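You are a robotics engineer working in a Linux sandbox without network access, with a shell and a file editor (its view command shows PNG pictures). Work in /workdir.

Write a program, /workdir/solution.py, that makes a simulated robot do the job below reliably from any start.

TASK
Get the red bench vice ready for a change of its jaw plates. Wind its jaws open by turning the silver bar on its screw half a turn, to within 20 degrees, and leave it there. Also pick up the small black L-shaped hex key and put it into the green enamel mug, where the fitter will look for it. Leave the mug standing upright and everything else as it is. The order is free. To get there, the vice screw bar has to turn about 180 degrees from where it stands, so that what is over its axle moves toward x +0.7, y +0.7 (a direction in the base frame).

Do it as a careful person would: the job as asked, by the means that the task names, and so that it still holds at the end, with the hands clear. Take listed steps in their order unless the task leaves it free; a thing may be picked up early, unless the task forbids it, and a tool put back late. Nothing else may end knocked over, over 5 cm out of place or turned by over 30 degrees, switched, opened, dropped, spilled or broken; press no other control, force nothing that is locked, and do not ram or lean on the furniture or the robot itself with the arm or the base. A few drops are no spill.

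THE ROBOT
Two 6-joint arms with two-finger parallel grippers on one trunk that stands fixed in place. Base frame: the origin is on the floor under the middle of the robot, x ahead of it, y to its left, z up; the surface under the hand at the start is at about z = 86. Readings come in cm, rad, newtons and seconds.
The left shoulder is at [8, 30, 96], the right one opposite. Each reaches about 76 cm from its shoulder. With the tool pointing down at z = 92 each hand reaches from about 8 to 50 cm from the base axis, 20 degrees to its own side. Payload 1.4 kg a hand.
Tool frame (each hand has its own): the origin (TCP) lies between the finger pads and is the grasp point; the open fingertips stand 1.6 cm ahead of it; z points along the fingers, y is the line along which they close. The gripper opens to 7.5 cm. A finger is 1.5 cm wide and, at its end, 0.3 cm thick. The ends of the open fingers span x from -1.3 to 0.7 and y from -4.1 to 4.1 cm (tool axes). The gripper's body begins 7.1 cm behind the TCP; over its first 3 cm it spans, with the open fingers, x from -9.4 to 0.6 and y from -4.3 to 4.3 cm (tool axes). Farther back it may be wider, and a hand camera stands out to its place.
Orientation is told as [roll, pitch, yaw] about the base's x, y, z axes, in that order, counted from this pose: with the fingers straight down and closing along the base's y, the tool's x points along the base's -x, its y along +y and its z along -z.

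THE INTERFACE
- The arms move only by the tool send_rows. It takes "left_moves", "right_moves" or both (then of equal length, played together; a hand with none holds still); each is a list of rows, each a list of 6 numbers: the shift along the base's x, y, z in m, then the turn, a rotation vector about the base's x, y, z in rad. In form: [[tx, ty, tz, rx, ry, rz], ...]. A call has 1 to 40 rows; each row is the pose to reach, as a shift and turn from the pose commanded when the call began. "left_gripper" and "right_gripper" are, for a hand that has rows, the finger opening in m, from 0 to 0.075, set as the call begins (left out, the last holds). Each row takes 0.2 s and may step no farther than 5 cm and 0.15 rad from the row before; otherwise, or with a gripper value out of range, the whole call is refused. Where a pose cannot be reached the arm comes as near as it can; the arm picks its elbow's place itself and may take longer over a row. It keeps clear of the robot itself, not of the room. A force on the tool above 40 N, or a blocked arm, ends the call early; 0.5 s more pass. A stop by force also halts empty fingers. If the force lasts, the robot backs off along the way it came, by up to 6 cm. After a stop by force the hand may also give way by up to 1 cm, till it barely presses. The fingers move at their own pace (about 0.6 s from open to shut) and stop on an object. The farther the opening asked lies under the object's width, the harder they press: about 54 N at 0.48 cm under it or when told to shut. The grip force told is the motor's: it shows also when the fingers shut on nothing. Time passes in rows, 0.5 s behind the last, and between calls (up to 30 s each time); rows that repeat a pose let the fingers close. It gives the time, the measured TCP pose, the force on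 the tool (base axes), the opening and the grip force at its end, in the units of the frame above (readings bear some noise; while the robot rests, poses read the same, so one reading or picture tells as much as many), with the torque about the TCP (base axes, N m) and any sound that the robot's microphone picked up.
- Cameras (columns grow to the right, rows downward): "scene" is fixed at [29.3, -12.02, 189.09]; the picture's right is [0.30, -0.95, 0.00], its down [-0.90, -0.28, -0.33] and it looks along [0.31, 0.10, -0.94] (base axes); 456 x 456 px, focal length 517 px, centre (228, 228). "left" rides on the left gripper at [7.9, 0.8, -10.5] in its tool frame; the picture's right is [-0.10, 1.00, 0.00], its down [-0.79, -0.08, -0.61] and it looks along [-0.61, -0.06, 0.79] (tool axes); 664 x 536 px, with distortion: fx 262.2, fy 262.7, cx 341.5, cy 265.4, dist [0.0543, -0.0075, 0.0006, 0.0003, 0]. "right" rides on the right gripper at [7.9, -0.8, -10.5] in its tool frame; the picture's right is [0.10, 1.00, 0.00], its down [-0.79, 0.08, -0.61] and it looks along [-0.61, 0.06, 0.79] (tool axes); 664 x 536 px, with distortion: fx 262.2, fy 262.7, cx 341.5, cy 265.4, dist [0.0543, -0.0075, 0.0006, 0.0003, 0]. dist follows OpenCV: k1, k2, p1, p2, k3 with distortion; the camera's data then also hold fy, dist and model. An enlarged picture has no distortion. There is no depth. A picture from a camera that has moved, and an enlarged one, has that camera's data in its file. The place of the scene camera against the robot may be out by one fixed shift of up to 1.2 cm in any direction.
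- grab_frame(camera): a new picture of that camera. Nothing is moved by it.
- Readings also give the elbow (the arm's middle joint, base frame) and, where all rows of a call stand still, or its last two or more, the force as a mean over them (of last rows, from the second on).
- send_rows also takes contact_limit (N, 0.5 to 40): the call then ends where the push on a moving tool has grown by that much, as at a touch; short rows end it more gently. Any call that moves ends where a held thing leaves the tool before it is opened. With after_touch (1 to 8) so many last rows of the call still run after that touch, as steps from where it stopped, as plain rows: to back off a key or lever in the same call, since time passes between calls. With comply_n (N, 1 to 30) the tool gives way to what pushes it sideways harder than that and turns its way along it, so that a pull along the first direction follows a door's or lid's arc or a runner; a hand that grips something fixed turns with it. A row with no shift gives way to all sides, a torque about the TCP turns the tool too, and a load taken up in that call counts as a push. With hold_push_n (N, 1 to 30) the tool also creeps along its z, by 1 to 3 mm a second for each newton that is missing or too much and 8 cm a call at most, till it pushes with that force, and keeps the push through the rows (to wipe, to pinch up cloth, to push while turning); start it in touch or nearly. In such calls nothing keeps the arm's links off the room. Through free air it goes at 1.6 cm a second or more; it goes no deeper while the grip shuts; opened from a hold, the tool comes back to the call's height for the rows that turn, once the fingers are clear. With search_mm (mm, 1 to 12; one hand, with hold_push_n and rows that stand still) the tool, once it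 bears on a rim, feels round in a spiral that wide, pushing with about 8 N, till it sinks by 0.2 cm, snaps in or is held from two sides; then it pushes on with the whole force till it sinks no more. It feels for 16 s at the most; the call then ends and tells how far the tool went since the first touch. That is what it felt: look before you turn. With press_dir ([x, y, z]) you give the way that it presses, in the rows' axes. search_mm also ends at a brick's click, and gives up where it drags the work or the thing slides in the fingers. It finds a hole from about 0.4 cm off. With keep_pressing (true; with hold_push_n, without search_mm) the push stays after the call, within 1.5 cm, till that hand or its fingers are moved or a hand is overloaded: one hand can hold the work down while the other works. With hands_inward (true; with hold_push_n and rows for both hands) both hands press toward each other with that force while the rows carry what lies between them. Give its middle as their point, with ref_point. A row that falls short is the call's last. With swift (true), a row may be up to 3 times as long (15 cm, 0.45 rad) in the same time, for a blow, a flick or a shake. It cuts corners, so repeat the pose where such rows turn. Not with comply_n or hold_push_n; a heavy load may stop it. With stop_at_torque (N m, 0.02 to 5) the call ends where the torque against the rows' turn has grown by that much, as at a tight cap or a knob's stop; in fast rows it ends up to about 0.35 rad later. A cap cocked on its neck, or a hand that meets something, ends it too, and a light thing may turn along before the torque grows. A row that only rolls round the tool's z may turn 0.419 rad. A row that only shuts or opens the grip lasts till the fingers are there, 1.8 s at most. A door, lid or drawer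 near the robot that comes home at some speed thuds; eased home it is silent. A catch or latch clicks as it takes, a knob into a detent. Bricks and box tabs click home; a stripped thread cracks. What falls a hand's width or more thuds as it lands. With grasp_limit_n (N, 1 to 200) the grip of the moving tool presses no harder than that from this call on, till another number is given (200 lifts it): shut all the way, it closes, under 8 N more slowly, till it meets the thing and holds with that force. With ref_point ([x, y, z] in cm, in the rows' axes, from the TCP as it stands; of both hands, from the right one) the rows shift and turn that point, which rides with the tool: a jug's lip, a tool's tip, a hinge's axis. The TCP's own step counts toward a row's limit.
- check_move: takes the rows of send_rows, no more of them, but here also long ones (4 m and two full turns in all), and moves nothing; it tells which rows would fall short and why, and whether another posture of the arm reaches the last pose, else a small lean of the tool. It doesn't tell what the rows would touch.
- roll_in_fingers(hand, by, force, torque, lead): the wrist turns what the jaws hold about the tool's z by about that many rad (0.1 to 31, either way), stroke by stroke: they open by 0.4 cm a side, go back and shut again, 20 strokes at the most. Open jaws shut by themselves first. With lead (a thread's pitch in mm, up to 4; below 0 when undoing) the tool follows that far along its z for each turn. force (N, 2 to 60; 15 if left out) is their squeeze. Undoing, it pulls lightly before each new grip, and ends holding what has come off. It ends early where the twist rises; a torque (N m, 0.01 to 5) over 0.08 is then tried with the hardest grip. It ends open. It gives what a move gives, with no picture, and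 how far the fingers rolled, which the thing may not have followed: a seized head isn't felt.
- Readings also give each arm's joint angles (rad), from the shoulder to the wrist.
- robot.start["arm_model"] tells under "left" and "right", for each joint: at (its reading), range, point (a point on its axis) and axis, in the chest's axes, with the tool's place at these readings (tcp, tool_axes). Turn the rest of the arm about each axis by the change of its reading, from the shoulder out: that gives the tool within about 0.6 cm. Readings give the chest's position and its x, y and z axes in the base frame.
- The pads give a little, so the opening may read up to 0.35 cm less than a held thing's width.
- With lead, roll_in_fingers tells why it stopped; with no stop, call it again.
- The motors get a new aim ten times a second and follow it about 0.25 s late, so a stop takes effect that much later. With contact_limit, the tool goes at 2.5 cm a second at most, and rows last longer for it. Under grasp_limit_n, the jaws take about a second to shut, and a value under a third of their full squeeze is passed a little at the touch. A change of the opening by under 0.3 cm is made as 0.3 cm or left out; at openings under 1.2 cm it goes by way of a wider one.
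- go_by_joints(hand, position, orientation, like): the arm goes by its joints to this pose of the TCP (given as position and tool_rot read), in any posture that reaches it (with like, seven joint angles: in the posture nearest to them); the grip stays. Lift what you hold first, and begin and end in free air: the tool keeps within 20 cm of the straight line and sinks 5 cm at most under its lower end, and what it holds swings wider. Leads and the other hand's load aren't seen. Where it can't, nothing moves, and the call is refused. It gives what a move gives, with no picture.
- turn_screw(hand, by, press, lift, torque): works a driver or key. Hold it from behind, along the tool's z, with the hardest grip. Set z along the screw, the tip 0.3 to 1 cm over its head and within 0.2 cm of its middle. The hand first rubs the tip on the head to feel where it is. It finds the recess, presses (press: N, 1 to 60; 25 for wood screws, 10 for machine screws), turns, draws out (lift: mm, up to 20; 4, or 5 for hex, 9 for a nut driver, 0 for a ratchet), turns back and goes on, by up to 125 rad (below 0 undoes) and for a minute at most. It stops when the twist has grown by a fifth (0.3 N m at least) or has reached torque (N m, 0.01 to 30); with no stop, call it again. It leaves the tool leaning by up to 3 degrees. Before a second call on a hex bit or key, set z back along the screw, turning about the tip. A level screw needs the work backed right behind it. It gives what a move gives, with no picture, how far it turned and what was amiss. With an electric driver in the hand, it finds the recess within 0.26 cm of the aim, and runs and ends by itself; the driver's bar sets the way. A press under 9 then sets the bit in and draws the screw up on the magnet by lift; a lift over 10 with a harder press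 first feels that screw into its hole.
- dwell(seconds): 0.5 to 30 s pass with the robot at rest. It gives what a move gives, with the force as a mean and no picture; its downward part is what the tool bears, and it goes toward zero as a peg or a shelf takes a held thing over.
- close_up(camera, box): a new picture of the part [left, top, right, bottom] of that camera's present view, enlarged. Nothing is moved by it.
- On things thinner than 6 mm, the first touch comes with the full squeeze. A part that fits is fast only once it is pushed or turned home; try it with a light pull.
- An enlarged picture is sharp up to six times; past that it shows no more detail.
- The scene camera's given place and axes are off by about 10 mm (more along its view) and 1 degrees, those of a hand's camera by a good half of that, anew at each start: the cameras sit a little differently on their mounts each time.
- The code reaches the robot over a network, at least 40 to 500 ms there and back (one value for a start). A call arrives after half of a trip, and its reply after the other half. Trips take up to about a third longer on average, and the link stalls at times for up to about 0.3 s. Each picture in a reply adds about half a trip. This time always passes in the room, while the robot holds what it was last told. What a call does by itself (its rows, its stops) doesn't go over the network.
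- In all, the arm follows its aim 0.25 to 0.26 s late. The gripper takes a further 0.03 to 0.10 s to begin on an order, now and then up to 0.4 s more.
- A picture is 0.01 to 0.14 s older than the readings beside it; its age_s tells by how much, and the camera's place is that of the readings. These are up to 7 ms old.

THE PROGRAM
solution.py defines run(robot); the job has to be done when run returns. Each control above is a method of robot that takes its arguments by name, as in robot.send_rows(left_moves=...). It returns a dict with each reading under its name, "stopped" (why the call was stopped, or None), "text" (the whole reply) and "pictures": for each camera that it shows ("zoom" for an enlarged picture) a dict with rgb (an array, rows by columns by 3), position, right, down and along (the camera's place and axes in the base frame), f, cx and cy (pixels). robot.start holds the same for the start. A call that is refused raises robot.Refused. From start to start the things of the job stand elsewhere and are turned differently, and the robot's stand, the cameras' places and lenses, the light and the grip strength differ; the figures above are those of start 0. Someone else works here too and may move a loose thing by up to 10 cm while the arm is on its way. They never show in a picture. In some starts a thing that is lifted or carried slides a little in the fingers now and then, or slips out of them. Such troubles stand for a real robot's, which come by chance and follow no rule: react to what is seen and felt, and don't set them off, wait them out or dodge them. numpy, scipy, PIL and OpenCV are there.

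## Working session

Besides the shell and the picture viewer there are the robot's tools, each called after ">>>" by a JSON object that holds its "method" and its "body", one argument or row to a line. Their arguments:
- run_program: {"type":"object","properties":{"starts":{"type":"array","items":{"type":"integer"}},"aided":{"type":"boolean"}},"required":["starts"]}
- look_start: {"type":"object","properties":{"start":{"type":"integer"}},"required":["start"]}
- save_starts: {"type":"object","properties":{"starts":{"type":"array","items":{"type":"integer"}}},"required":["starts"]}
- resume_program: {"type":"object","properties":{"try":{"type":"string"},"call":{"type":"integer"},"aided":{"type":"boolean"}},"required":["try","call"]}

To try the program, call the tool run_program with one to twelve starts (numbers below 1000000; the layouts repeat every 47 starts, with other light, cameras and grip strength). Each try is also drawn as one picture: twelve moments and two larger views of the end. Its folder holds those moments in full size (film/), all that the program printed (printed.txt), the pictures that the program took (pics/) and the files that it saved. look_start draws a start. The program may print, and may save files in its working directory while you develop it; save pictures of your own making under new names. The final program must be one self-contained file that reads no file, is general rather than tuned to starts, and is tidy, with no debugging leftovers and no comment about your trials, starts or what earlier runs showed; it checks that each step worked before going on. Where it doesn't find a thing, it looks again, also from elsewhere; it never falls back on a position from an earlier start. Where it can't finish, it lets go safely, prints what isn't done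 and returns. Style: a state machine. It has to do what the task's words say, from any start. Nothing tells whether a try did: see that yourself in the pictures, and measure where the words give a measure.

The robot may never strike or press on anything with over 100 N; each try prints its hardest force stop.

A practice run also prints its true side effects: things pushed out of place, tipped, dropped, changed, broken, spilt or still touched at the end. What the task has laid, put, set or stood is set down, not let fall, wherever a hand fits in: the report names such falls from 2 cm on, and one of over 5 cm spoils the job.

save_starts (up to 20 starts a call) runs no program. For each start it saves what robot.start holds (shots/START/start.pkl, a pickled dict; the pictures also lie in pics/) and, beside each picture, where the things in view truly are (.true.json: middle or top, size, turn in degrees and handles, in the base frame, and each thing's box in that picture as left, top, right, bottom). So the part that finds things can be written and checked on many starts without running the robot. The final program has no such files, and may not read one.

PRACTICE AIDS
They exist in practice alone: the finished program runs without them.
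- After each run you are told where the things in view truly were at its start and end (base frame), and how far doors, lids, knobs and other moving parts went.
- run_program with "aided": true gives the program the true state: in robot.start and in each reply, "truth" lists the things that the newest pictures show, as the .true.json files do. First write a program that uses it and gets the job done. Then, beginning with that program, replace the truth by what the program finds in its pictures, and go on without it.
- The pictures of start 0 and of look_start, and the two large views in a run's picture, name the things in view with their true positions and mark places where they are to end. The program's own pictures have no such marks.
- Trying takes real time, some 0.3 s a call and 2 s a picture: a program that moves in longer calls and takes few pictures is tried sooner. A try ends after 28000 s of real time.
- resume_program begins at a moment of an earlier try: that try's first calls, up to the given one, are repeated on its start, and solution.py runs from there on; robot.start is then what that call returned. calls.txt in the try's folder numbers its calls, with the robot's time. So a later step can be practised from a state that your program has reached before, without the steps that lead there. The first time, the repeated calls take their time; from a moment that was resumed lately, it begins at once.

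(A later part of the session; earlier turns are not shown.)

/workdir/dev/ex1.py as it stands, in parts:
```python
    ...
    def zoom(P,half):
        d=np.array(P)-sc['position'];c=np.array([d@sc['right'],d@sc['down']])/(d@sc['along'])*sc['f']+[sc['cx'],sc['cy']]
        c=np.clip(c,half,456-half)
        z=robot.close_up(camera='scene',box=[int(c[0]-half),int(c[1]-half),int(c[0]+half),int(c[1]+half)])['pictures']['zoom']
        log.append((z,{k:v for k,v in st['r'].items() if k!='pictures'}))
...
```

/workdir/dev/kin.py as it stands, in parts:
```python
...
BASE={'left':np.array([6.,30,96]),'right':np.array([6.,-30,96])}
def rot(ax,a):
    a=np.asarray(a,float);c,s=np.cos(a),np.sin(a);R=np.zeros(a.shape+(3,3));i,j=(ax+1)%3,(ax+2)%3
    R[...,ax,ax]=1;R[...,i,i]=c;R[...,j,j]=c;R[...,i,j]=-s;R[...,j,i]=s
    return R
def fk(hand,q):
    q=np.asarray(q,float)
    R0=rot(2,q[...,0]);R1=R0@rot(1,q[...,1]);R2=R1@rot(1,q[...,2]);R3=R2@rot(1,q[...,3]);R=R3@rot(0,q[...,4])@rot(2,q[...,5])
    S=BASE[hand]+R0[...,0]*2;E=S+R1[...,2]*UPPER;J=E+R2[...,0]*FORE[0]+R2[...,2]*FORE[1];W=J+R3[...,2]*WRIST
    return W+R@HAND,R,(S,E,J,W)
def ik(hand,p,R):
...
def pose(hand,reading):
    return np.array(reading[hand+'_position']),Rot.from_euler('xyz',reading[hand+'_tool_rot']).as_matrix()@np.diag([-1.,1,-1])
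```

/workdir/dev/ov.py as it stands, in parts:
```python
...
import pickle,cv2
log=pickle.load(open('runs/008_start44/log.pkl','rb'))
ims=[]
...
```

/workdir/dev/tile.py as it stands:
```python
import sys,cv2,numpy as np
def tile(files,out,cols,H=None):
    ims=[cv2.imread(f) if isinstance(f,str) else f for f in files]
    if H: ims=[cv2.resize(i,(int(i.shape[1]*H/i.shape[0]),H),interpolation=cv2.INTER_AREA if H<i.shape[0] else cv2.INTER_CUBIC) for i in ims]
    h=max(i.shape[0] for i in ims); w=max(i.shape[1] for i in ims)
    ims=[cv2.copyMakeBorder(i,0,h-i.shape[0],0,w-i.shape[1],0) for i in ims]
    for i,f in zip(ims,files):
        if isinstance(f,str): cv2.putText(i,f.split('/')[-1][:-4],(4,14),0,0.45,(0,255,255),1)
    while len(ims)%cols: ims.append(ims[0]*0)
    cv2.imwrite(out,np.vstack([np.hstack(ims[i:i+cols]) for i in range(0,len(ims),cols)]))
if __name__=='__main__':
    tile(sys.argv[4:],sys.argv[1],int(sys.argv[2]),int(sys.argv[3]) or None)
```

View /workdir/dev/t.png

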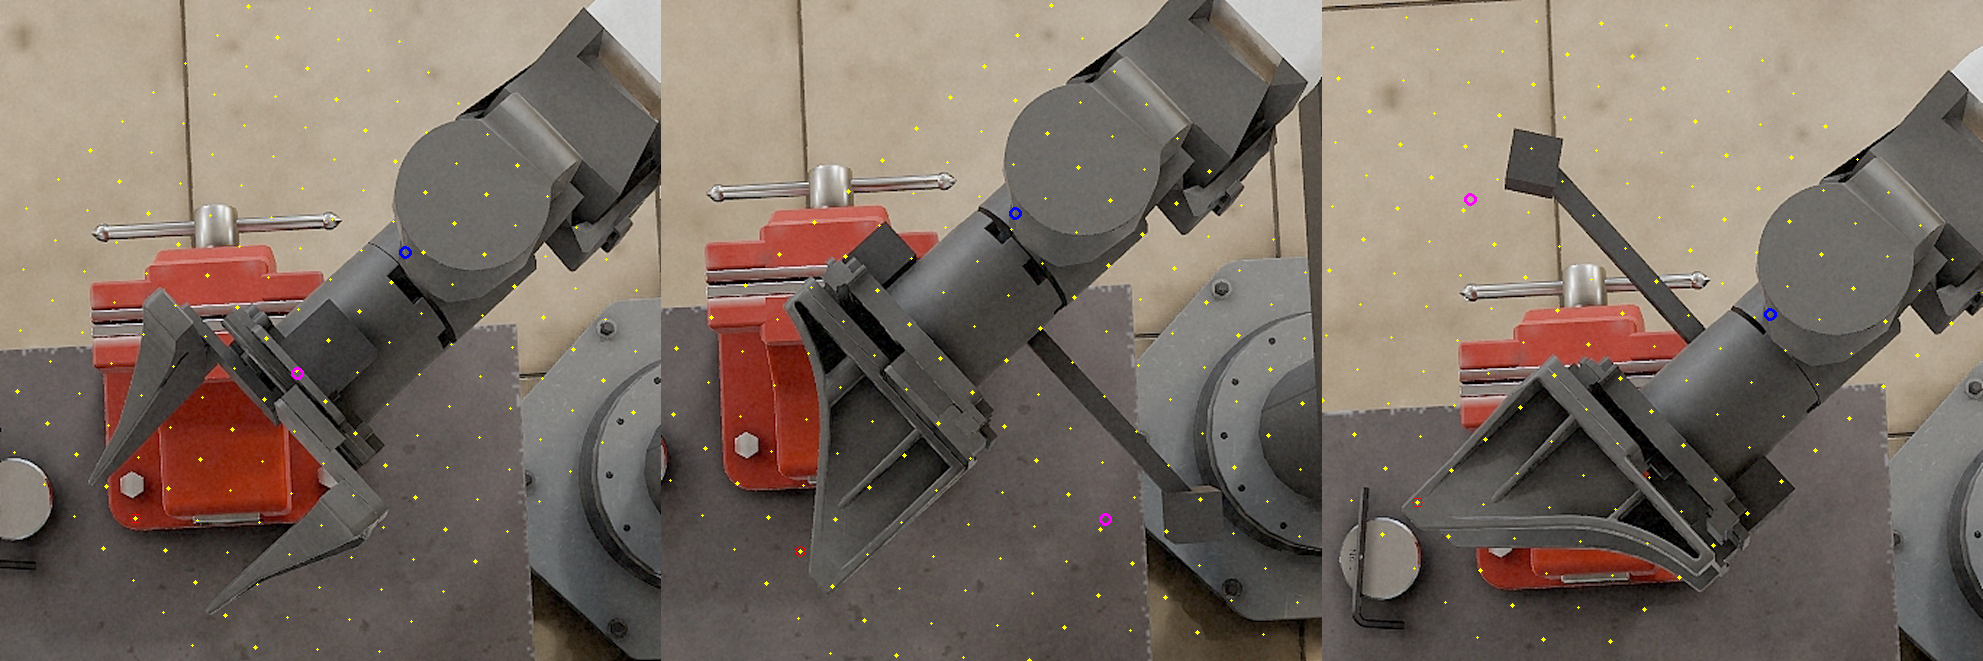

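```bash
cd /workdir; cat > dev/lay.py <<'E'
import json,numpy as np,os
def layout(i):
    T={}
    for j in (i%47,i%47+47,i%47+94):
        if not os.path.exists(f'/workdir/shots/{j}'):continue
        for c in ['scene','left','right']:
            for t in json.load(open(f'/workdir/shots/{j}/pics/000_{c}.true.json'))['things']: T.setdefault(t['name'],t)
    return T
E
cat > dev/search1.py <<'E'
import sys;sys.path.insert(0,'dev')
from kin import *
from lay import layout
Z=np.array([0,0,1.])
def hand_spheres(w,hand):
    S=[]
    for s in(-1,1):
        for x,z,t in[(.4,1.3,.3),(-1,1.3,.3),(.3,-.5,.4),(-2.5,-.5,.4),(0,-2.5,.7),(-4,-2.5,.7),(-.4,-5.5,1.1),(-4.4,-5.5,1.1),(-8.3,-6,1.1)]:
            S.append([x,s*(w/2+t*(1 if t>.5 else .5)),z,t])
        for x in(-.9,-4.4,-7.9): S.append([x,s*3,-8.6,1.7])
    S+=[[-4.4,0,-12,3.2],[-4.4,0,-16.6,4],[9.2,.9 if hand=='left' else -.9,-12.3,1.9],[6,0,-13,.8],[3,0,-13,.8]]
    return np.array(S)
def clear(P,r,T,mug=True):
    b=np.array(T['vice screw bar']['centre']);u=-np.array(T['vice screw bar']['axis']);u/=np.linalg.norm(u);v=np.cross(Z,u)
    L=np.stack([(P-b)@u,(P-b)@v,P[...,2]],-1)
    def box(lo,hi):
        d=np.abs(L-(np.array(lo)+hi)/2)-(np.array(hi)-lo)/2
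        return np.linalg.norm(np.maximum(d,0),axis=-1)+np.minimum(d.max(-1),0)
    d=np.minimum(box([5,-200,0],[80,20,86]),np.minimum(box([3,-7,80],[12,7,99]),box([10,-4.5,80],[21,4.5,95])))
    d=np.minimum(d,box([-1.5,-8,89],[4,8,92]))
    m=np.array(T['mug']['top']);rr=np.linalg.norm(P[...,:2]-m[:2],axis=-1)
    d=np.minimum(d,np.hypot(np.maximum(np.abs(rr-4.1)-.3,0),np.maximum(P[...,2]-94,0)))
    return (d-r).min(-1)
pit,a4,a5=np.meshgrid(np.radians(np.arange(80,181,7.5)),np.radians(np.arange(-80,81,10)),np.radians(np.arange(-112,113,14)),indexing='ij')
M=(rot(1,pit)@rot(0,a4)@rot(2,a5)).reshape(-1,3,3)
def place(T,hand,kt,hang):
    m=np.array(T['mug']['top']);az=np.arctan2(*(m-BASE[hand])[1::-1])
    R=rot(2,az+np.radians([-15,0,15]))[:,None]@M;R=R.reshape(-1,3,3)
    k=R@kt;ok=-k[:,2]>np.cos(np.radians(55));R=R[ok];k=k[ok]
    if not len(R):return None
    best=None
    for lift in(0.3,1.5,3):
        h=k*[1,1,0];hn=np.linalg.norm(h,axis=1,keepdims=True)
        tip=m+Z*lift+h/np.maximum(hn,1e-6)*np.minimum(hn*hang/2,2.8)
        p=tip-k*hang;q,s=ik(hand,p,R);S=hand_spheres(1.2,hand)
        c=clear(p[:,None]+np.einsum('nij,sj->nsi',R,S[:,:3]),S[:,3],T)
        ok=(s>.06)&(c>.5)
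        if ok.any():
            tilt=np.degrees(np.arccos(-k[:,2]));i=np.argmin(np.where(ok,tilt,999));cost=tilt[i]+lift*5
            if best is None or cost<best[0]:best=(round(cost),round(tilt[i]),lift,np.degrees([q[i,1:4].sum(),q[i,4],q[i,5]]).round())
    return best
if __name__=='__main__':
  for i in range(47):
    T=layout(i)
    if 'mug' not in T: print(i,'no mug');continue
    key=T['hex key'];ya=np.radians(key['yaw']);k=np.array([np.cos(ya),np.sin(ya),0]);h=np.cross(Z,k);c=np.array(key['centre'])-h*1.3;c[2]=87.7
    res=[]
    for hand in BASE:
        for end,s,hang in(('free',-3.8,8.5),('bend',3.6,8.3)):
            for phi in range(-150,151,15):
                kt=np.array([np.sin(np.radians(phi)),0,np.cos(np.radians(phi))]);kw=k*(1 if end=='free' else -1)
                g=None
                for psi in(0,10,-10,20,-20,30,-30,40,-40,50,-50):
                    for sg in(1,-1):
                        y=sg*(h*np.cos(np.radians(psi))+Z*np.sin(np.radians(psi)))
                        R=np.stack([kw,y,np.cross(kw,y)],1)@np.stack([kt,[0,1,0],np.cross(kt,[0,1,0])],1).T
                        p=c+k*s-R[:,2]*.8;q,sl=ik(hand,p,R);S=hand_spheres(2,hand);cl=clear(p+S[4:,:3]@R.T,S[4:,3],T) if 0 else clear(p+S[:,:3]@R.T,S[:,3]+np.where(S[:,2]<-4,.8,0),T)
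                        if sl>.06 and cl>0 and g is None:g=psi
                if g is None:continue
                pl=place(T,hand,kt,hang)
                res.append((pl[0]+abs(g)*.5 if pl else 999,hand,end,phi,g,pl))
    res.sort(key=lambda r:r[0])
    m=np.array(T['mug']['top'])
    print(i,key['yaw'],'mugd',[round(np.linalg.norm((m-BASE[a])[:2])) for a in BASE],'ngrasp',len(res),res[0][1:] if res else None)
E
python3 dev/search1.py
```

```text
0 -51.0 mugd [90, 71] ngrasp 30 ('right', 'free', 75, 10, (2, 1, 0.3, array([108., -32., -11.])))
1 84.0 mugd [47, 75] ngrasp 7 ('left', 'bend', 60, -30, (2, 1, 0.3, array([138., -49., -40.])))
2 -51.0 mugd [94, 62] ngrasp 14 ('right', 'bend', 75, 20, (2, 1, 0.3, array([108., -33., -11.])))
3 -6.0 mugd [85, 75] ngrasp 12 ('left', 'free', -30, -30, None)
4 -51.0 mugd [91, 76] ngrasp 31 ('right', 'free', 60, 10, (19, 18, 0.3, array([102.,  -0.,  -0.])))
5 39.0 mugd [76, 98] ngrasp 3 ('right', 'free', -30, 0, None)
6 -6.0 mugd [77, 82] ngrasp 17 ('left', 'free', -60, -30, None)
7 -51.0 mugd [96, 69] ngrasp 25 ('right', 'free', 75, 0, (2, 1, 0.3, array([108., -32., -11.])))
8 -51.0 mugd [91, 55] ngrasp 9 ('right', 'free', -45, 0, (11, 3, 1.5, array([162., -40., 113.])))
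9 84.0 mugd [50, 71] ngrasp 12 ('left', 'bend', 75, -50, (2, 1, 0.3, array([109., -35., -12.])))
10 -51.0 mugd [91, 50] ngrasp 17 ('right', 'free', -30, 0, (3, 2, 0.3, array([177., -30.,  99.])))
11 84.0 mugd [60, 82] ngrasp 3 ('left', 'bend', 75, -30, (2, 1, 0.3, array([108., -33., -11.])))
12 -6.0 mugd [66, 70] ngrasp 23 ('right', 'bend', 90, 40, (14, 13, 0.3, array([102.,   6.,   3.])))
13 -51.0 mugd [92, 70] ngrasp 21 ('right', 'free', 75, 20, (2, 1, 0.3, array([108., -32., -11.])))
14 -51.0 mugd [87, 69] ngrasp 27 ('right', 'free', 75, 10, (2, 1, 0.3, array([108., -32., -11.])))
15 -6.0 mugd [82, 74] ngrasp 19 ('right', 'bend', 105, 30, (34, 19, 3, array([ 95., -19.,   1.])))
16 -6.0 mugd [71, 79] ngrasp 12 ('left', 'free', -60, -30, None)
17 84.0 mugd [48, 78] ngrasp 4 ('left', 'bend', 60, -20, (2, 1, 0.3, array([138., -49., -39.])))
18 -6.0 mugd [79, 77] ngrasp 12 ('left', 'free', -60, -30, None)
19 84.0 mugd [56, 87] ngrasp 14 ('left', 'bend', 75, -50, (2, 1, 0.3, array([108., -34., -11.])))
20 84.0 mugd [50, 79] ngrasp 7 ('left', 'bend', 60, -30, (2, 1, 0.3, array([138., -48., -39.])))
21 -51.0 mugd [92, 76] ngrasp 25 ('right', 'free', 60, 10, (19, 18, 0.3, array([102.,   0.,   0.])))
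22 no mug
23 -6.0 mugd [73, 76] ngrasp 18 ('right', 'bend', 105, 40, (47, 32, 3, array([ 88., -15., -29.])))
24 no mug
25 -51.0 mugd [97, 59] ngrasp 9 ('right', 'free', -45, 0, (11, 3, 1.5, array([161., -39., 114.])))
26 39.0 mugd [60, 82] ngrasp 2 ('right', 'free', -30, 10, None)
27 -6.0 mugd [77, 84] ngrasp 21 ('left', 'free', -75, -20, None)
28 -6.0 mugd [77, 72] ngrasp 21 ('right', 'bend', 90, 30, (14, 13, 0.3, array([102.,   5.,   3.])))
29 84.0 mugd [45, 60] ngrasp 3 ('left', 'bend', 60, -30, (2, 1, 0.3, array([139., -49., -41.])))
30 84.0 mugd [57, 81] ngrasp 5 ('left', 'bend', 75, -30, (2, 1, 0.3, array([108., -34., -11.])))
31 -6.0 mugd [77, 72] ngrasp 13 ('right', 'bend', 105, 50, (33, 25, 1.5, array([101., -30., -12.])))
32 -6.0 mugd [73, 74] ngrasp 18 ('right', 'bend', 105, 40, (35, 20, 3, array([95., -7.,  1.])))
33 -6.0 mugd [73, 75] ngrasp 15 ('right', 'bend', 105, 50, (46, 31, 3, array([ 94., -28., -27.])))
34 -6.0 mugd [71, 74] ngrasp 20 ('right', 'bend', 105, 40, (34, 19, 3, array([ 95., -19.,   1.])))
35 84.0 mugd [46, 70] ngrasp 13 ('left', 'bend', 75, -50, (2, 1, 0.3, array([109., -37., -12.])))
36 84.0 mugd [46, 60] ngrasp 2 ('left', 'bend', 60, -30, (2, 1, 0.3, array([139., -49., -40.])))
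37 -51.0 mugd [101, 62] ngrasp 13 ('right', 'bend', 75, 10, (2, 1, 0.3, array([108., -33., -11.])))
38 -51.0 mugd [100, 59] ngrasp 12 ('right', 'bend', 75, 10, (2, 1, 0.3, array([108., -34., -11.])))
39 84.0 mugd [72, 93] ngrasp 14 ('left', 'bend', 75, -50, (2, 1, 0.3, array([108., -32., -11.])))
40 -6.0 mugd [59, 68] ngrasp 23 ('left', 'free', -45, 0, (11, 3, 1.5, array([161., -39., 114.])))
41 -6.0 mugd [81, 77] ngrasp 14 ('left', 'free', -45, -40, None)
42 no mug
43 -6.0 mugd [68, 66] ngrasp 22 ('right', 'bend', 90, 40, (14, 13, 0.3, array([102.,   6.,   3.])))
44 84.0 mugd [48, 77] ngrasp 6 ('left', 'bend', 60, -30, (2, 1, 0.3, array([138., -49., -40.])))
45 -51.0 mugd [99, 70] ngrasp 25 ('right', 'free', 75, 0, (2, 1, 0.3, array([108., -32., -11.])))
46 no mug
```

```bash
cd /workdir; cat > dev/tri.py <<'E'
import json,numpy as np,cv2,sys
def cam(f):
    c=json.load(open(f+'.json'));c={k:np.array(v) if isinstance(v,list) else v for k,v in c.items()};c['im']=cv2.imread(f+'.png');return c
def rect(c,o,u,z,lo=(-4,-10),hi=(24,10),s=32):
    v=np.cross([0,0,1],u)
    U,V=np.meshgrid(np.arange(lo[0],hi[0],1/s),np.arange(hi[1],lo[1],-1/s))
    P=o+U[...,None]*u+V[...,None]*v;P[...,2]=z;d=P-c['position'];w=d@c['along']
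    im=cv2.remap(c['im'],(d@c['right']/w*c['f']+c['cx']).astype('f4'),(d@c['down']/w*c['f']+c['cy']).astype('f4'),cv2.INTER_CUBIC)
    for a in range(lo[0],hi[0],2):
        cv2.putText(im,str(a),((a-lo[0])*s,12),0,.4,(0,255,255))
        for b in range(lo[1],hi[1],2):cv2.circle(im,((a-lo[0])*s,(hi[1]-b)*s),1,(0,255,255),-1)
    for b in range(lo[1],hi[1],2):cv2.putText(im,str(b),(0,(hi[1]-b)*s),0,.4,(0,255,255))
    d=c['position']-o;print(d@u,d@v,c['position'][2])
    return im
A=cam('runs/005_start12/pics/001_zoom');B=cam('runs/006_start44/pics/006_zoom')
cv2.imwrite('dev/t.png',np.hstack([rect(A,np.array([42,15,0.]),np.array([1.,0,0]),90.6),rect(B,np.array([50,-13,0.]),np.array([0,1.,0]),90.6)]))
E
python3 dev/tri.py
python3 - <<'E'
import pickle,cv2,numpy as np,json,sys
sys.path.insert(0,'/workdir/dev')
from tile import tile
ims=[]
for i in (1,11,17,20,29,30,35,36,44,5,26,14):
    s=pickle.load(open(f'/workdir/shots/{i}/start.pkl','rb'))
    for c in('left','right'):
        for t in json.load(open(f'/workdir/shots/{i}/pics/000_{c}.true.json'))['things']:
            if t['name']=='vice jaw' and 'box' in t: print(i,c,t['box'],end='; ')
E
```

```text
-20.24 -29.07 185.65
23.009999999999998 8.939999999999998 186.8
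1 left [48, 455, 126, 525]; 1 right [556, 370, 694, 551]; 11 left [-7, 401, 39, 479]; 11 right [544, 382, 694, 551]; 17 left [-6, 367, 47, 449]; 17 right [529, 384, 694, 551]; 20 left [-7, 398, 46, 486]; 20 right [568, 380, 694, 551]; 29 right [577, 376, 694, 551]; 30 left [-7, 382, 72, 466]; 30 right [568, 385, 694, 551]; 35 left [18, 412, 89, 480]; 35 right [591, 369, 694, 551]; 36 left [10, 356, 56, 404]; 36 right [563, 379, 694, 551]; 44 left [-5, 363, 77, 436]; 44 right [548, 374, 694, 551]; 5 left [-10, 363, 141, 550]; 26 left [-8, 383, 205, 496]; 14 left [60, 465, 181, 547]; 14 right [551, 486, 650, 549]; 
```

View /workdir/dev/t.png

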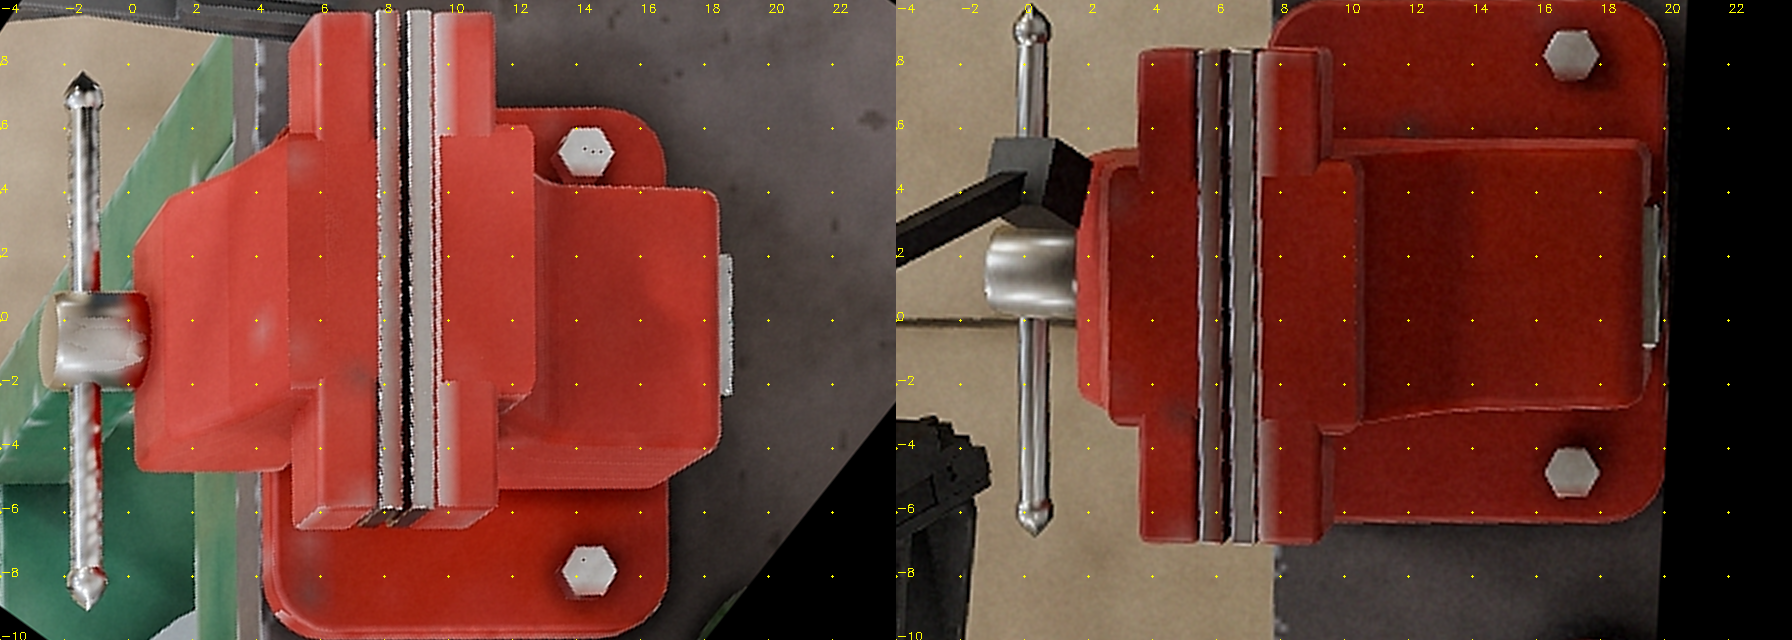

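```bash
cd /workdir; python3 - <<'E'
import sys;sys.path.insert(0,'dev')
from tri import *
A=cam('runs/005_start12/pics/003_zoom');B=cam('runs/008_start44/pics/010_zoom' if 0 else sorted(__import__('glob').glob('runs/008_start44/pics/*zoom.png'))[4][:-4]);C=cam('runs/005_start12/pics/004_zoom')
u=lambda d:np.array([np.cos(np.radians(d)),np.sin(np.radians(d)),0])
cv2.imwrite('dev/t.png',np.hstack([rect(A,np.array([50.6,-6,0.]),u(-6),87.5,(-8,-6),(6,6),44),rect(B,np.array([65.1,4,0.]),u(84),87.5,(-6,-6),(8,6),44),rect(C,np.array([66.4,4.6,0]),u(-38),94,(-6,-6),(8,6),44)]))
E
```

```text
-20.24 -29.07 185.65
23.009999999999998 8.939999999999998 186.8
-27.838466763851038 -11.040392576261093 185.65
3.4642123342089337 24.536522428891878 186.8
-23.68240029667402 -42.19528902837489 185.65
```

View /workdir/dev/t.png

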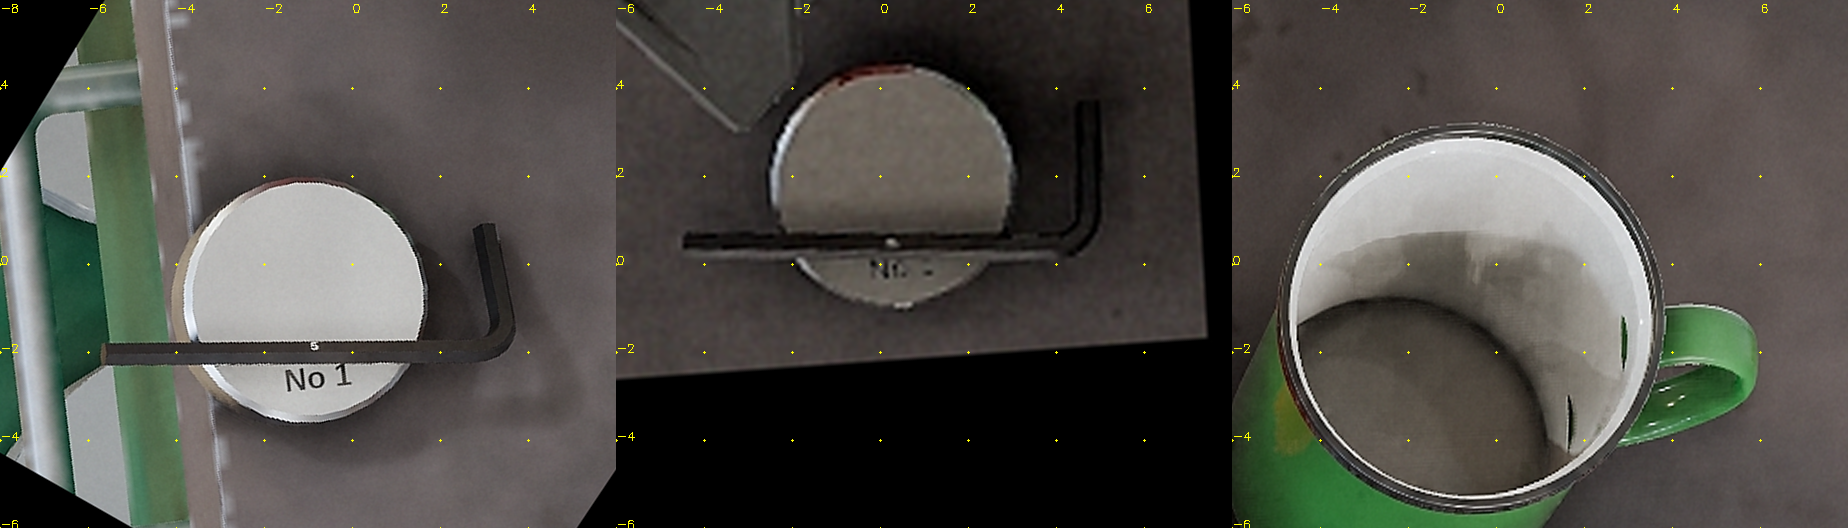

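```bash
cd /workdir; cat > dev/ov2.py <<'E'
import sys;sys.path.insert(0,'dev')
from kin import *
import pickle,cv2,glob
log=pickle.load(open('runs/008_start44/log.pkl','rb'))
ims=[];s=44
for (z,r),y in zip(log[1:],(0,3.9)):
    p,R=pose('right',r)
    X,Zz=np.meshgrid(np.arange(-11,3,1/s),np.arange(-9,4,1/s))
    d=p+X[...,None]*R[:,0]+Zz[...,None]*R[:,2]+y*R[:,1]*np.sign(R[2,1])-z['position'];w=d@z['along']
    im=cv2.remap(z['rgb'][:,:,::-1].copy(),(d@z['right']/w*z['f']+z['cx']).astype('f4'),(d@z['down']/w*z['f']+z['cy']).astype('f4'),cv2.INTER_CUBIC)
    im=(255*(im/255.)**.6).astype(np.uint8)
    for a in range(-11,3):
        cv2.putText(im,str(a),((a+11)*s,12),0,.4,(0,255,255))
        for b in range(-9,4):cv2.circle(im,((a+11)*s,(b+9)*s),1,(0,255,255),-1)
    for b in range(-9,4):cv2.putText(im,str(b),(0,(b+9)*s),0,.4,(0,255,255))
    ims.append(im)
from tile import tile
f=sorted(glob.glob('runs/008_start44/pics/*zoom.png'))
tile(ims+[f[3]],'dev/t.png',3)
E
python3 dev/ov2.py
```

```text
(no output)
```

View /workdir/dev/t.png

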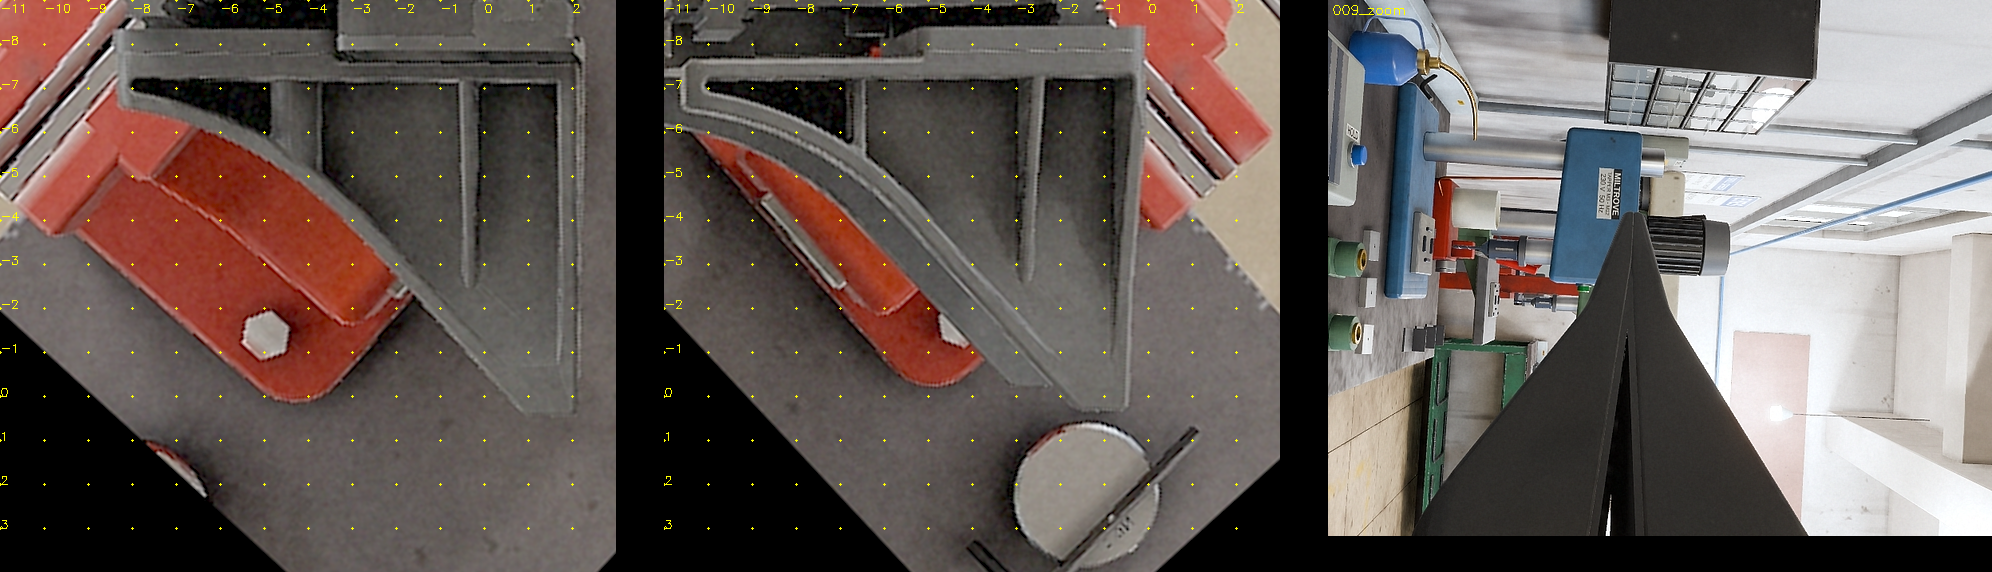

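```bash
cd /workdir; cat > dev/search2.py <<'E'
import sys;sys.path.insert(0,'dev')
from kin import *
from lay import layout
Z=np.array([0,0,1.]);rad=np.radians
def hand_spheres(w,hand):
    S=[]
    for s in(-1,1):
        for x,z,t in[(.45,1.45,.15),(-.5,1.45,.15),(.35,-.3,.3),(-1.9,-.3,.3),(.1,-2.5,.55),(-3.6,-2.5,.55),(-.4,-5.8,1.1),(-4.4,-5.8,1.1),(-8.8,-6,1.1)]:
            S.append([x,s*(w/2+t),z,t])
        for x in(-.9,-4.4,-7.9): S.append([x,s*2.9,-8.6,1.6])
    S+=[[-4.4,0,-12,3.2],[-4.4,0,-16.6,4],[9.2,.9 if hand=='left' else -.9,-12.3,1.9],[6,0,-13,.8],[3,0,-13,.8]]
    return np.array(S)
def body(hand,q,w):
    p,R,(S,E,J,W)=fk(hand,q);H=hand_spheres(w,hand)
    P=np.concatenate([p[:,None]+np.einsum('nij,sj->nsi',R,H[:,:3]),np.stack([J,(J+W)/2,J*.7+E*.3,J*.4+E*.6],1)],1)
    r=np.r_[H[:,3]+np.clip(-H[:,2]*.12,0,1.5),5.5,5.5,5,5]
    return P,r
def clear(P,r,T):
    b=np.array(T['vice screw bar']['centre']);u=-np.array(T['vice screw bar']['axis']);u/=np.linalg.norm(u);v=np.cross(Z,u)
    L=np.stack([(P-b)@u,(P-b)@v,P[...,2]],-1)
    def box(lo,hi):
        d=np.abs(L-(np.array(lo)+hi)/2)-(np.array(hi)-lo)/2
        return np.linalg.norm(np.maximum(d,0),axis=-1)+np.minimum(d.max(-1),0)
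    d=np.min([box([6,-200,0],[80,20,86]),box([5,-7.2,93],[10.3,7.2,98]),box([3,-4,86],[11.5,4,98]),box([1.6,-4,86],[19.3,4,93.3]),box([6.6,-8.6,80],[19.3,8.6,88]),box([-1.4,-8.4,89.2],[1.4,8.4,92])],0)
    m=np.array(T['mug']['top']);rr=np.linalg.norm(P[...,:2]-m[:2],axis=-1)
    d=np.minimum(d,np.hypot(np.maximum(np.abs(rr-4.2)-.2,0),np.maximum(P[...,2]-94,0)))
    pu=b+u*34.6 if 'hardened punch' not in T else np.array(T['hardened punch']['centre'])
    d=np.minimum(d,np.hypot(np.maximum(np.linalg.norm(P[...,:2]-pu[:2],axis=-1)-2,0),np.maximum(P[...,2]-91,0)))
    return (d-r).min(-1)
pit,a4,a5=np.meshgrid(rad(np.arange(85,181,5)),rad(np.arange(-60,61,10)),rad(np.arange(-110,111,10)),indexing='ij')
M=(rot(1,pit)@rot(0,a4)@rot(2,a5)).reshape(-1,3,3)
G=np.array([0,0,.9])
def place(T,hand,phi,hang=8.6):
    kt=np.array([np.sin(rad(phi)),0,np.cos(rad(phi))])
    m=np.array(T['mug']['top']);az=np.arctan2(*(m-BASE[hand])[1::-1])
    R=rot(2,az)@M
    k=R@kt;ok=-k[:,2]>np.cos(rad(40));R=R[ok];k=k[ok]
    if not len(R):return None
    best=None
    for lift in(0.5,1.5):
      for back in(0,1.5):
        mid=m-back*np.array([np.cos(az),np.sin(az),0])
        tip=mid+Z*lift+k*[1,1,0]*hang*.3
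        p=tip-k*hang-R@G;q,s=ik(hand,p,R);ok=s>.08
        if not ok.any():continue
        c=clear(*body(hand,q[ok],.5),T);tilt=np.degrees(np.arccos(-k[ok,2]));cost=np.where(c>.3,tilt+lift*5+back*5,999);i=np.argmin(cost)
        if cost[i]<999 and(best is None or cost[i]<best[0]):best=(round(cost[i]),round(tilt[i]),lift,back,np.degrees([q[ok][i,1:4].sum(),q[ok][i,4],q[ok][i,5]]).round().tolist())
    return best
PHI=np.arange(-100,111,10);PSI=np.arange(-60,61,10);YAW=np.arange(-90,91,10)
def grasps(T,hand):
    d=np.array(T['hardness sample']['centre']);d[2]=87.7
    ya,phi,psi,sg=[a.ravel() for a in np.meshgrid(rad(T['hex key']['yaw']+YAW),rad(np.abs(PHI)),rad(PSI),[0],indexing='ij')]
    sg=np.meshgrid(YAW,np.sign(PHI+.1),PSI,indexing='ij')[1].ravel()
    K=rot(2,ya);R=K@rot(0,psi)@rot(1,np.pi/2+phi)@rot(2,np.where(sg>0,np.pi,0))
    p=d+K@np.array([-3.8,-1.25,0])-R@G;q,s=ik(hand,p,R)
    c=clear(*body(hand,q,1.8),T)
    return ((s>.08)&(c>0)).reshape(len(YAW),len(PHI),len(PSI))
if __name__=='__main__':
  for i in range(47):
    T=layout(i)
    if 'mug' not in T or 'hardness sample' not in T: print(i,'no mug');continue
    g={h:grasps(T,h) for h in BASE};pl={h:[place(T,h,f) if f>=30 else None for f in PHI] for h in BASE}
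    opts=[]
    for yi,dy in enumerate(YAW):
        if dy==0:turn=(0,)
        else:
            t=[(abs(PSI[b])*.6+abs(dy)*.1+15,h,int(PHI[a]),int(PSI[b])) for h in BASE for a,b in zip(*np.nonzero(g[h][yi]&g[h][9]))]
            if not t:continue
            turn=min(t)
        for h in BASE:
            for a,b in zip(*np.nonzero(g[h][yi])):
                if pl[h][a]:opts.append((turn[0]+pl[h][a][0]+abs(PSI[b])*.6,int(dy),turn[1:],h,int(PHI[a]),int(PSI[b]),pl[h][a][1:]))
    opts.sort(key=lambda o:o[0]);d=[o for o in opts if o[1]==0]
    print(i,T['hex key']['yaw'],opts[0][1:] if opts else ('NONE',{h:[int(f) for f,p in zip(PHI,pl[h]) if p] for h in BASE}),'| direct',d[0][3:6] if d and opts[0][1] else '')
E
python3 dev/search2.py
```

```text
0 -51.0 (0, (), 'right', 70, 10, (0, 0.5, 0, [110.0, -0.0, 0.0])) | direct 
1 84.0 ('NONE', {'left': [30, 40, 50, 60, 70, 80, 90, 100, 110], 'right': [30, 40, 50, 60, 70, 80, 90, 100]}) | direct 
2 -51.0 (90, ('right', -90, 0), 'right', 60, 10, (0, 0.5, 0, [120.0, -0.0, -0.0])) | direct ('right', 60, 60)
3 -6.0 (-40, ('right', -70, 20), 'right', 70, 10, (5, 0.5, 0, [105.0, -0.0, 0.0])) | direct 
4 -51.0 (0, (), 'right', 80, 10, (0, 1.5, 0, [100.0, 0.0, 0.0])) | direct 
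5 39.0 ('NONE', {'left': [30, 40, 50, 60, 70, 80, 90, 100], 'right': []}) | direct 
6 -6.0 ('NONE', {'left': [], 'right': []}) | direct 
7 -51.0 (0, (), 'right', 70, 0, (0, 0.5, 0, [110.0, -0.0, -0.0])) | direct 
8 -51.0 (-30, ('right', -90, 0), 'right', 70, 0, (0, 0.5, 0, [110.0, 0.0, 0.0])) | direct 
9 84.0 (0, (), 'left', 90, -50, (15, 0.5, 0, [105.0, -15.0, -1.0])) | direct 
10 -51.0 (-10, ('left', -20, 0), 'right', 50, 0, (0, 0.5, 0, [130.0, 0.0, 0.0])) | direct 
11 84.0 ('NONE', {'left': [30, 40, 50, 60, 70, 80, 90, 100, 110], 'right': []}) | direct 
12 -6.0 (-20, ('left', -60, 0), 'right', 70, 0, (0, 0.5, 0, [110.0, -0.0, 0.0])) | direct ('right', 40, 60)
13 -51.0 (0, (), 'right', 70, 20, (0, 0.5, 0, [110.0, 0.0, 0.0])) | direct 
14 -51.0 (0, (), 'right', 70, 10, (0, 0.5, 0, [110.0, -0.0, -0.0])) | direct 
15 -6.0 (-30, ('left', -40, 0), 'right', 70, 0, (0, 0.5, 0, [110.0, 0.0, 0.0])) | direct 
16 -6.0 (30, ('right', -60, 0), 'left', 70, -30, (3, 0.5, 0, [112.0, 38.0, 13.0])) | direct 
17 84.0 ('NONE', {'left': [30, 40, 50, 60, 70, 80, 90, 100, 110], 'right': [40, 50, 60, 70, 80, 90]}) | direct 
18 -6.0 (-30, ('right', -60, 10), 'right', 70, 10, (5, 0.5, 1.5, [105.0, -0.0, -0.0])) | direct 
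19 84.0 (0, (), 'left', 100, -50, (22, 1.5, 0, [133.0, -72.0, -39.0])) | direct 
20 84.0 ('NONE', {'left': [30, 40, 50, 60, 70, 80, 90, 100, 110], 'right': [50, 60, 70]}) | direct 
21 -51.0 (0, (), 'right', 80, 10, (0, 1.5, 0, [100.0, 0.0, 0.0])) | direct 
22 no mug
23 -6.0 (-30, ('left', -50, 0), 'right', 70, 0, (5, 0.5, 1.5, [105.0, 0.0, 0.0])) | direct ('left', 30, -60)
24 no mug
25 -51.0 (-30, ('right', -100, 0), 'right', 70, 0, (0, 0.5, 0, [110.0, 0.0, 0.0])) | direct 
26 39.0 ('NONE', {'left': [30, 40, 50, 60, 70, 80, 90, 100, 110], 'right': []}) | direct 
27 -6.0 (30, ('left', -40, 0), 'left', 60, 0, (22, 0.5, 0, [105.0, 10.0, 20.0])) | direct 
28 -6.0 (-30, ('left', -50, 0), 'right', 70, 0, (0, 0.5, 0, [110.0, -0.0, -0.0])) | direct ('right', 30, 60)
29 84.0 ('NONE', {'left': [30, 40, 50, 60, 70, 80, 90, 100, 110], 'right': [30, 40, 50, 60, 70, 80, 90, 100, 110]}) | direct 
30 84.0 ('NONE', {'left': [30, 40, 50, 60, 70, 80, 90, 100, 110], 'right': []}) | direct 
31 -6.0 (-20, ('right', -70, 10), 'right', 70, 50, (0, 0.5, 0, [110.0, 0.0, 0.0])) | direct 
32 -6.0 (-30, ('left', -40, 0), 'right', 70, 0, (5, 0.5, 0, [105.0, 0.0, 0.0])) | direct ('left', 30, -60)
33 -6.0 (90, ('right', -60, -10), 'right', 70, -10, (5, 0.5, 0, [105.0, -0.0, -0.0])) | direct 
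34 -6.0 (-20, ('left', -60, 0), 'right', 70, 0, (5, 0.5, 0, [105.0, 0.0, 0.0])) | direct ('right', 50, 60)
35 no mug
36 84.0 ('NONE', {'left': [30, 40, 50, 60, 70, 80, 90, 100, 110], 'right': [30, 40, 50, 60, 70, 80, 90, 100, 110]}) | direct 
37 -51.0 (-20, ('right', -100, 0), 'right', 70, 10, (0, 0.5, 0, [110.0, 0.0, 0.0])) | direct 
38 -51.0 (70, ('right', -100, 0), 'right', 60, 0, (0, 0.5, 0, [120.0, 0.0, 0.0])) | direct 
39 84.0 (0, (), 'left', 90, -50, (15, 0.5, 0, [105.0, -13.0, -1.0])) | direct 
40 -6.0 (-20, ('left', -60, 0), 'right', 70, 0, (0, 0.5, 0, [110.0, -0.0, -0.0])) | direct 
41 -6.0 (-40, ('right', -60, 10), 'right', 70, 10, (5, 0.5, 1.5, [105.0, -0.0, -0.0])) | direct 
42 no mug
43 -6.0 (-20, ('left', -60, 0), 'right', 50, 0, (0, 0.5, 0, [130.0, 0.0, 0.0])) | direct ('right', 40, 60)
44 84.0 ('NONE', {'left': [30, 40, 50, 60, 70, 80, 90, 100, 110], 'right': [40, 50, 60, 70, 80, 90]}) | direct 
45 -51.0 (0, (), 'right', 70, 0, (0, 0.5, 0, [110.0, -0.0, -0.0])) | direct 
46 no mug
```

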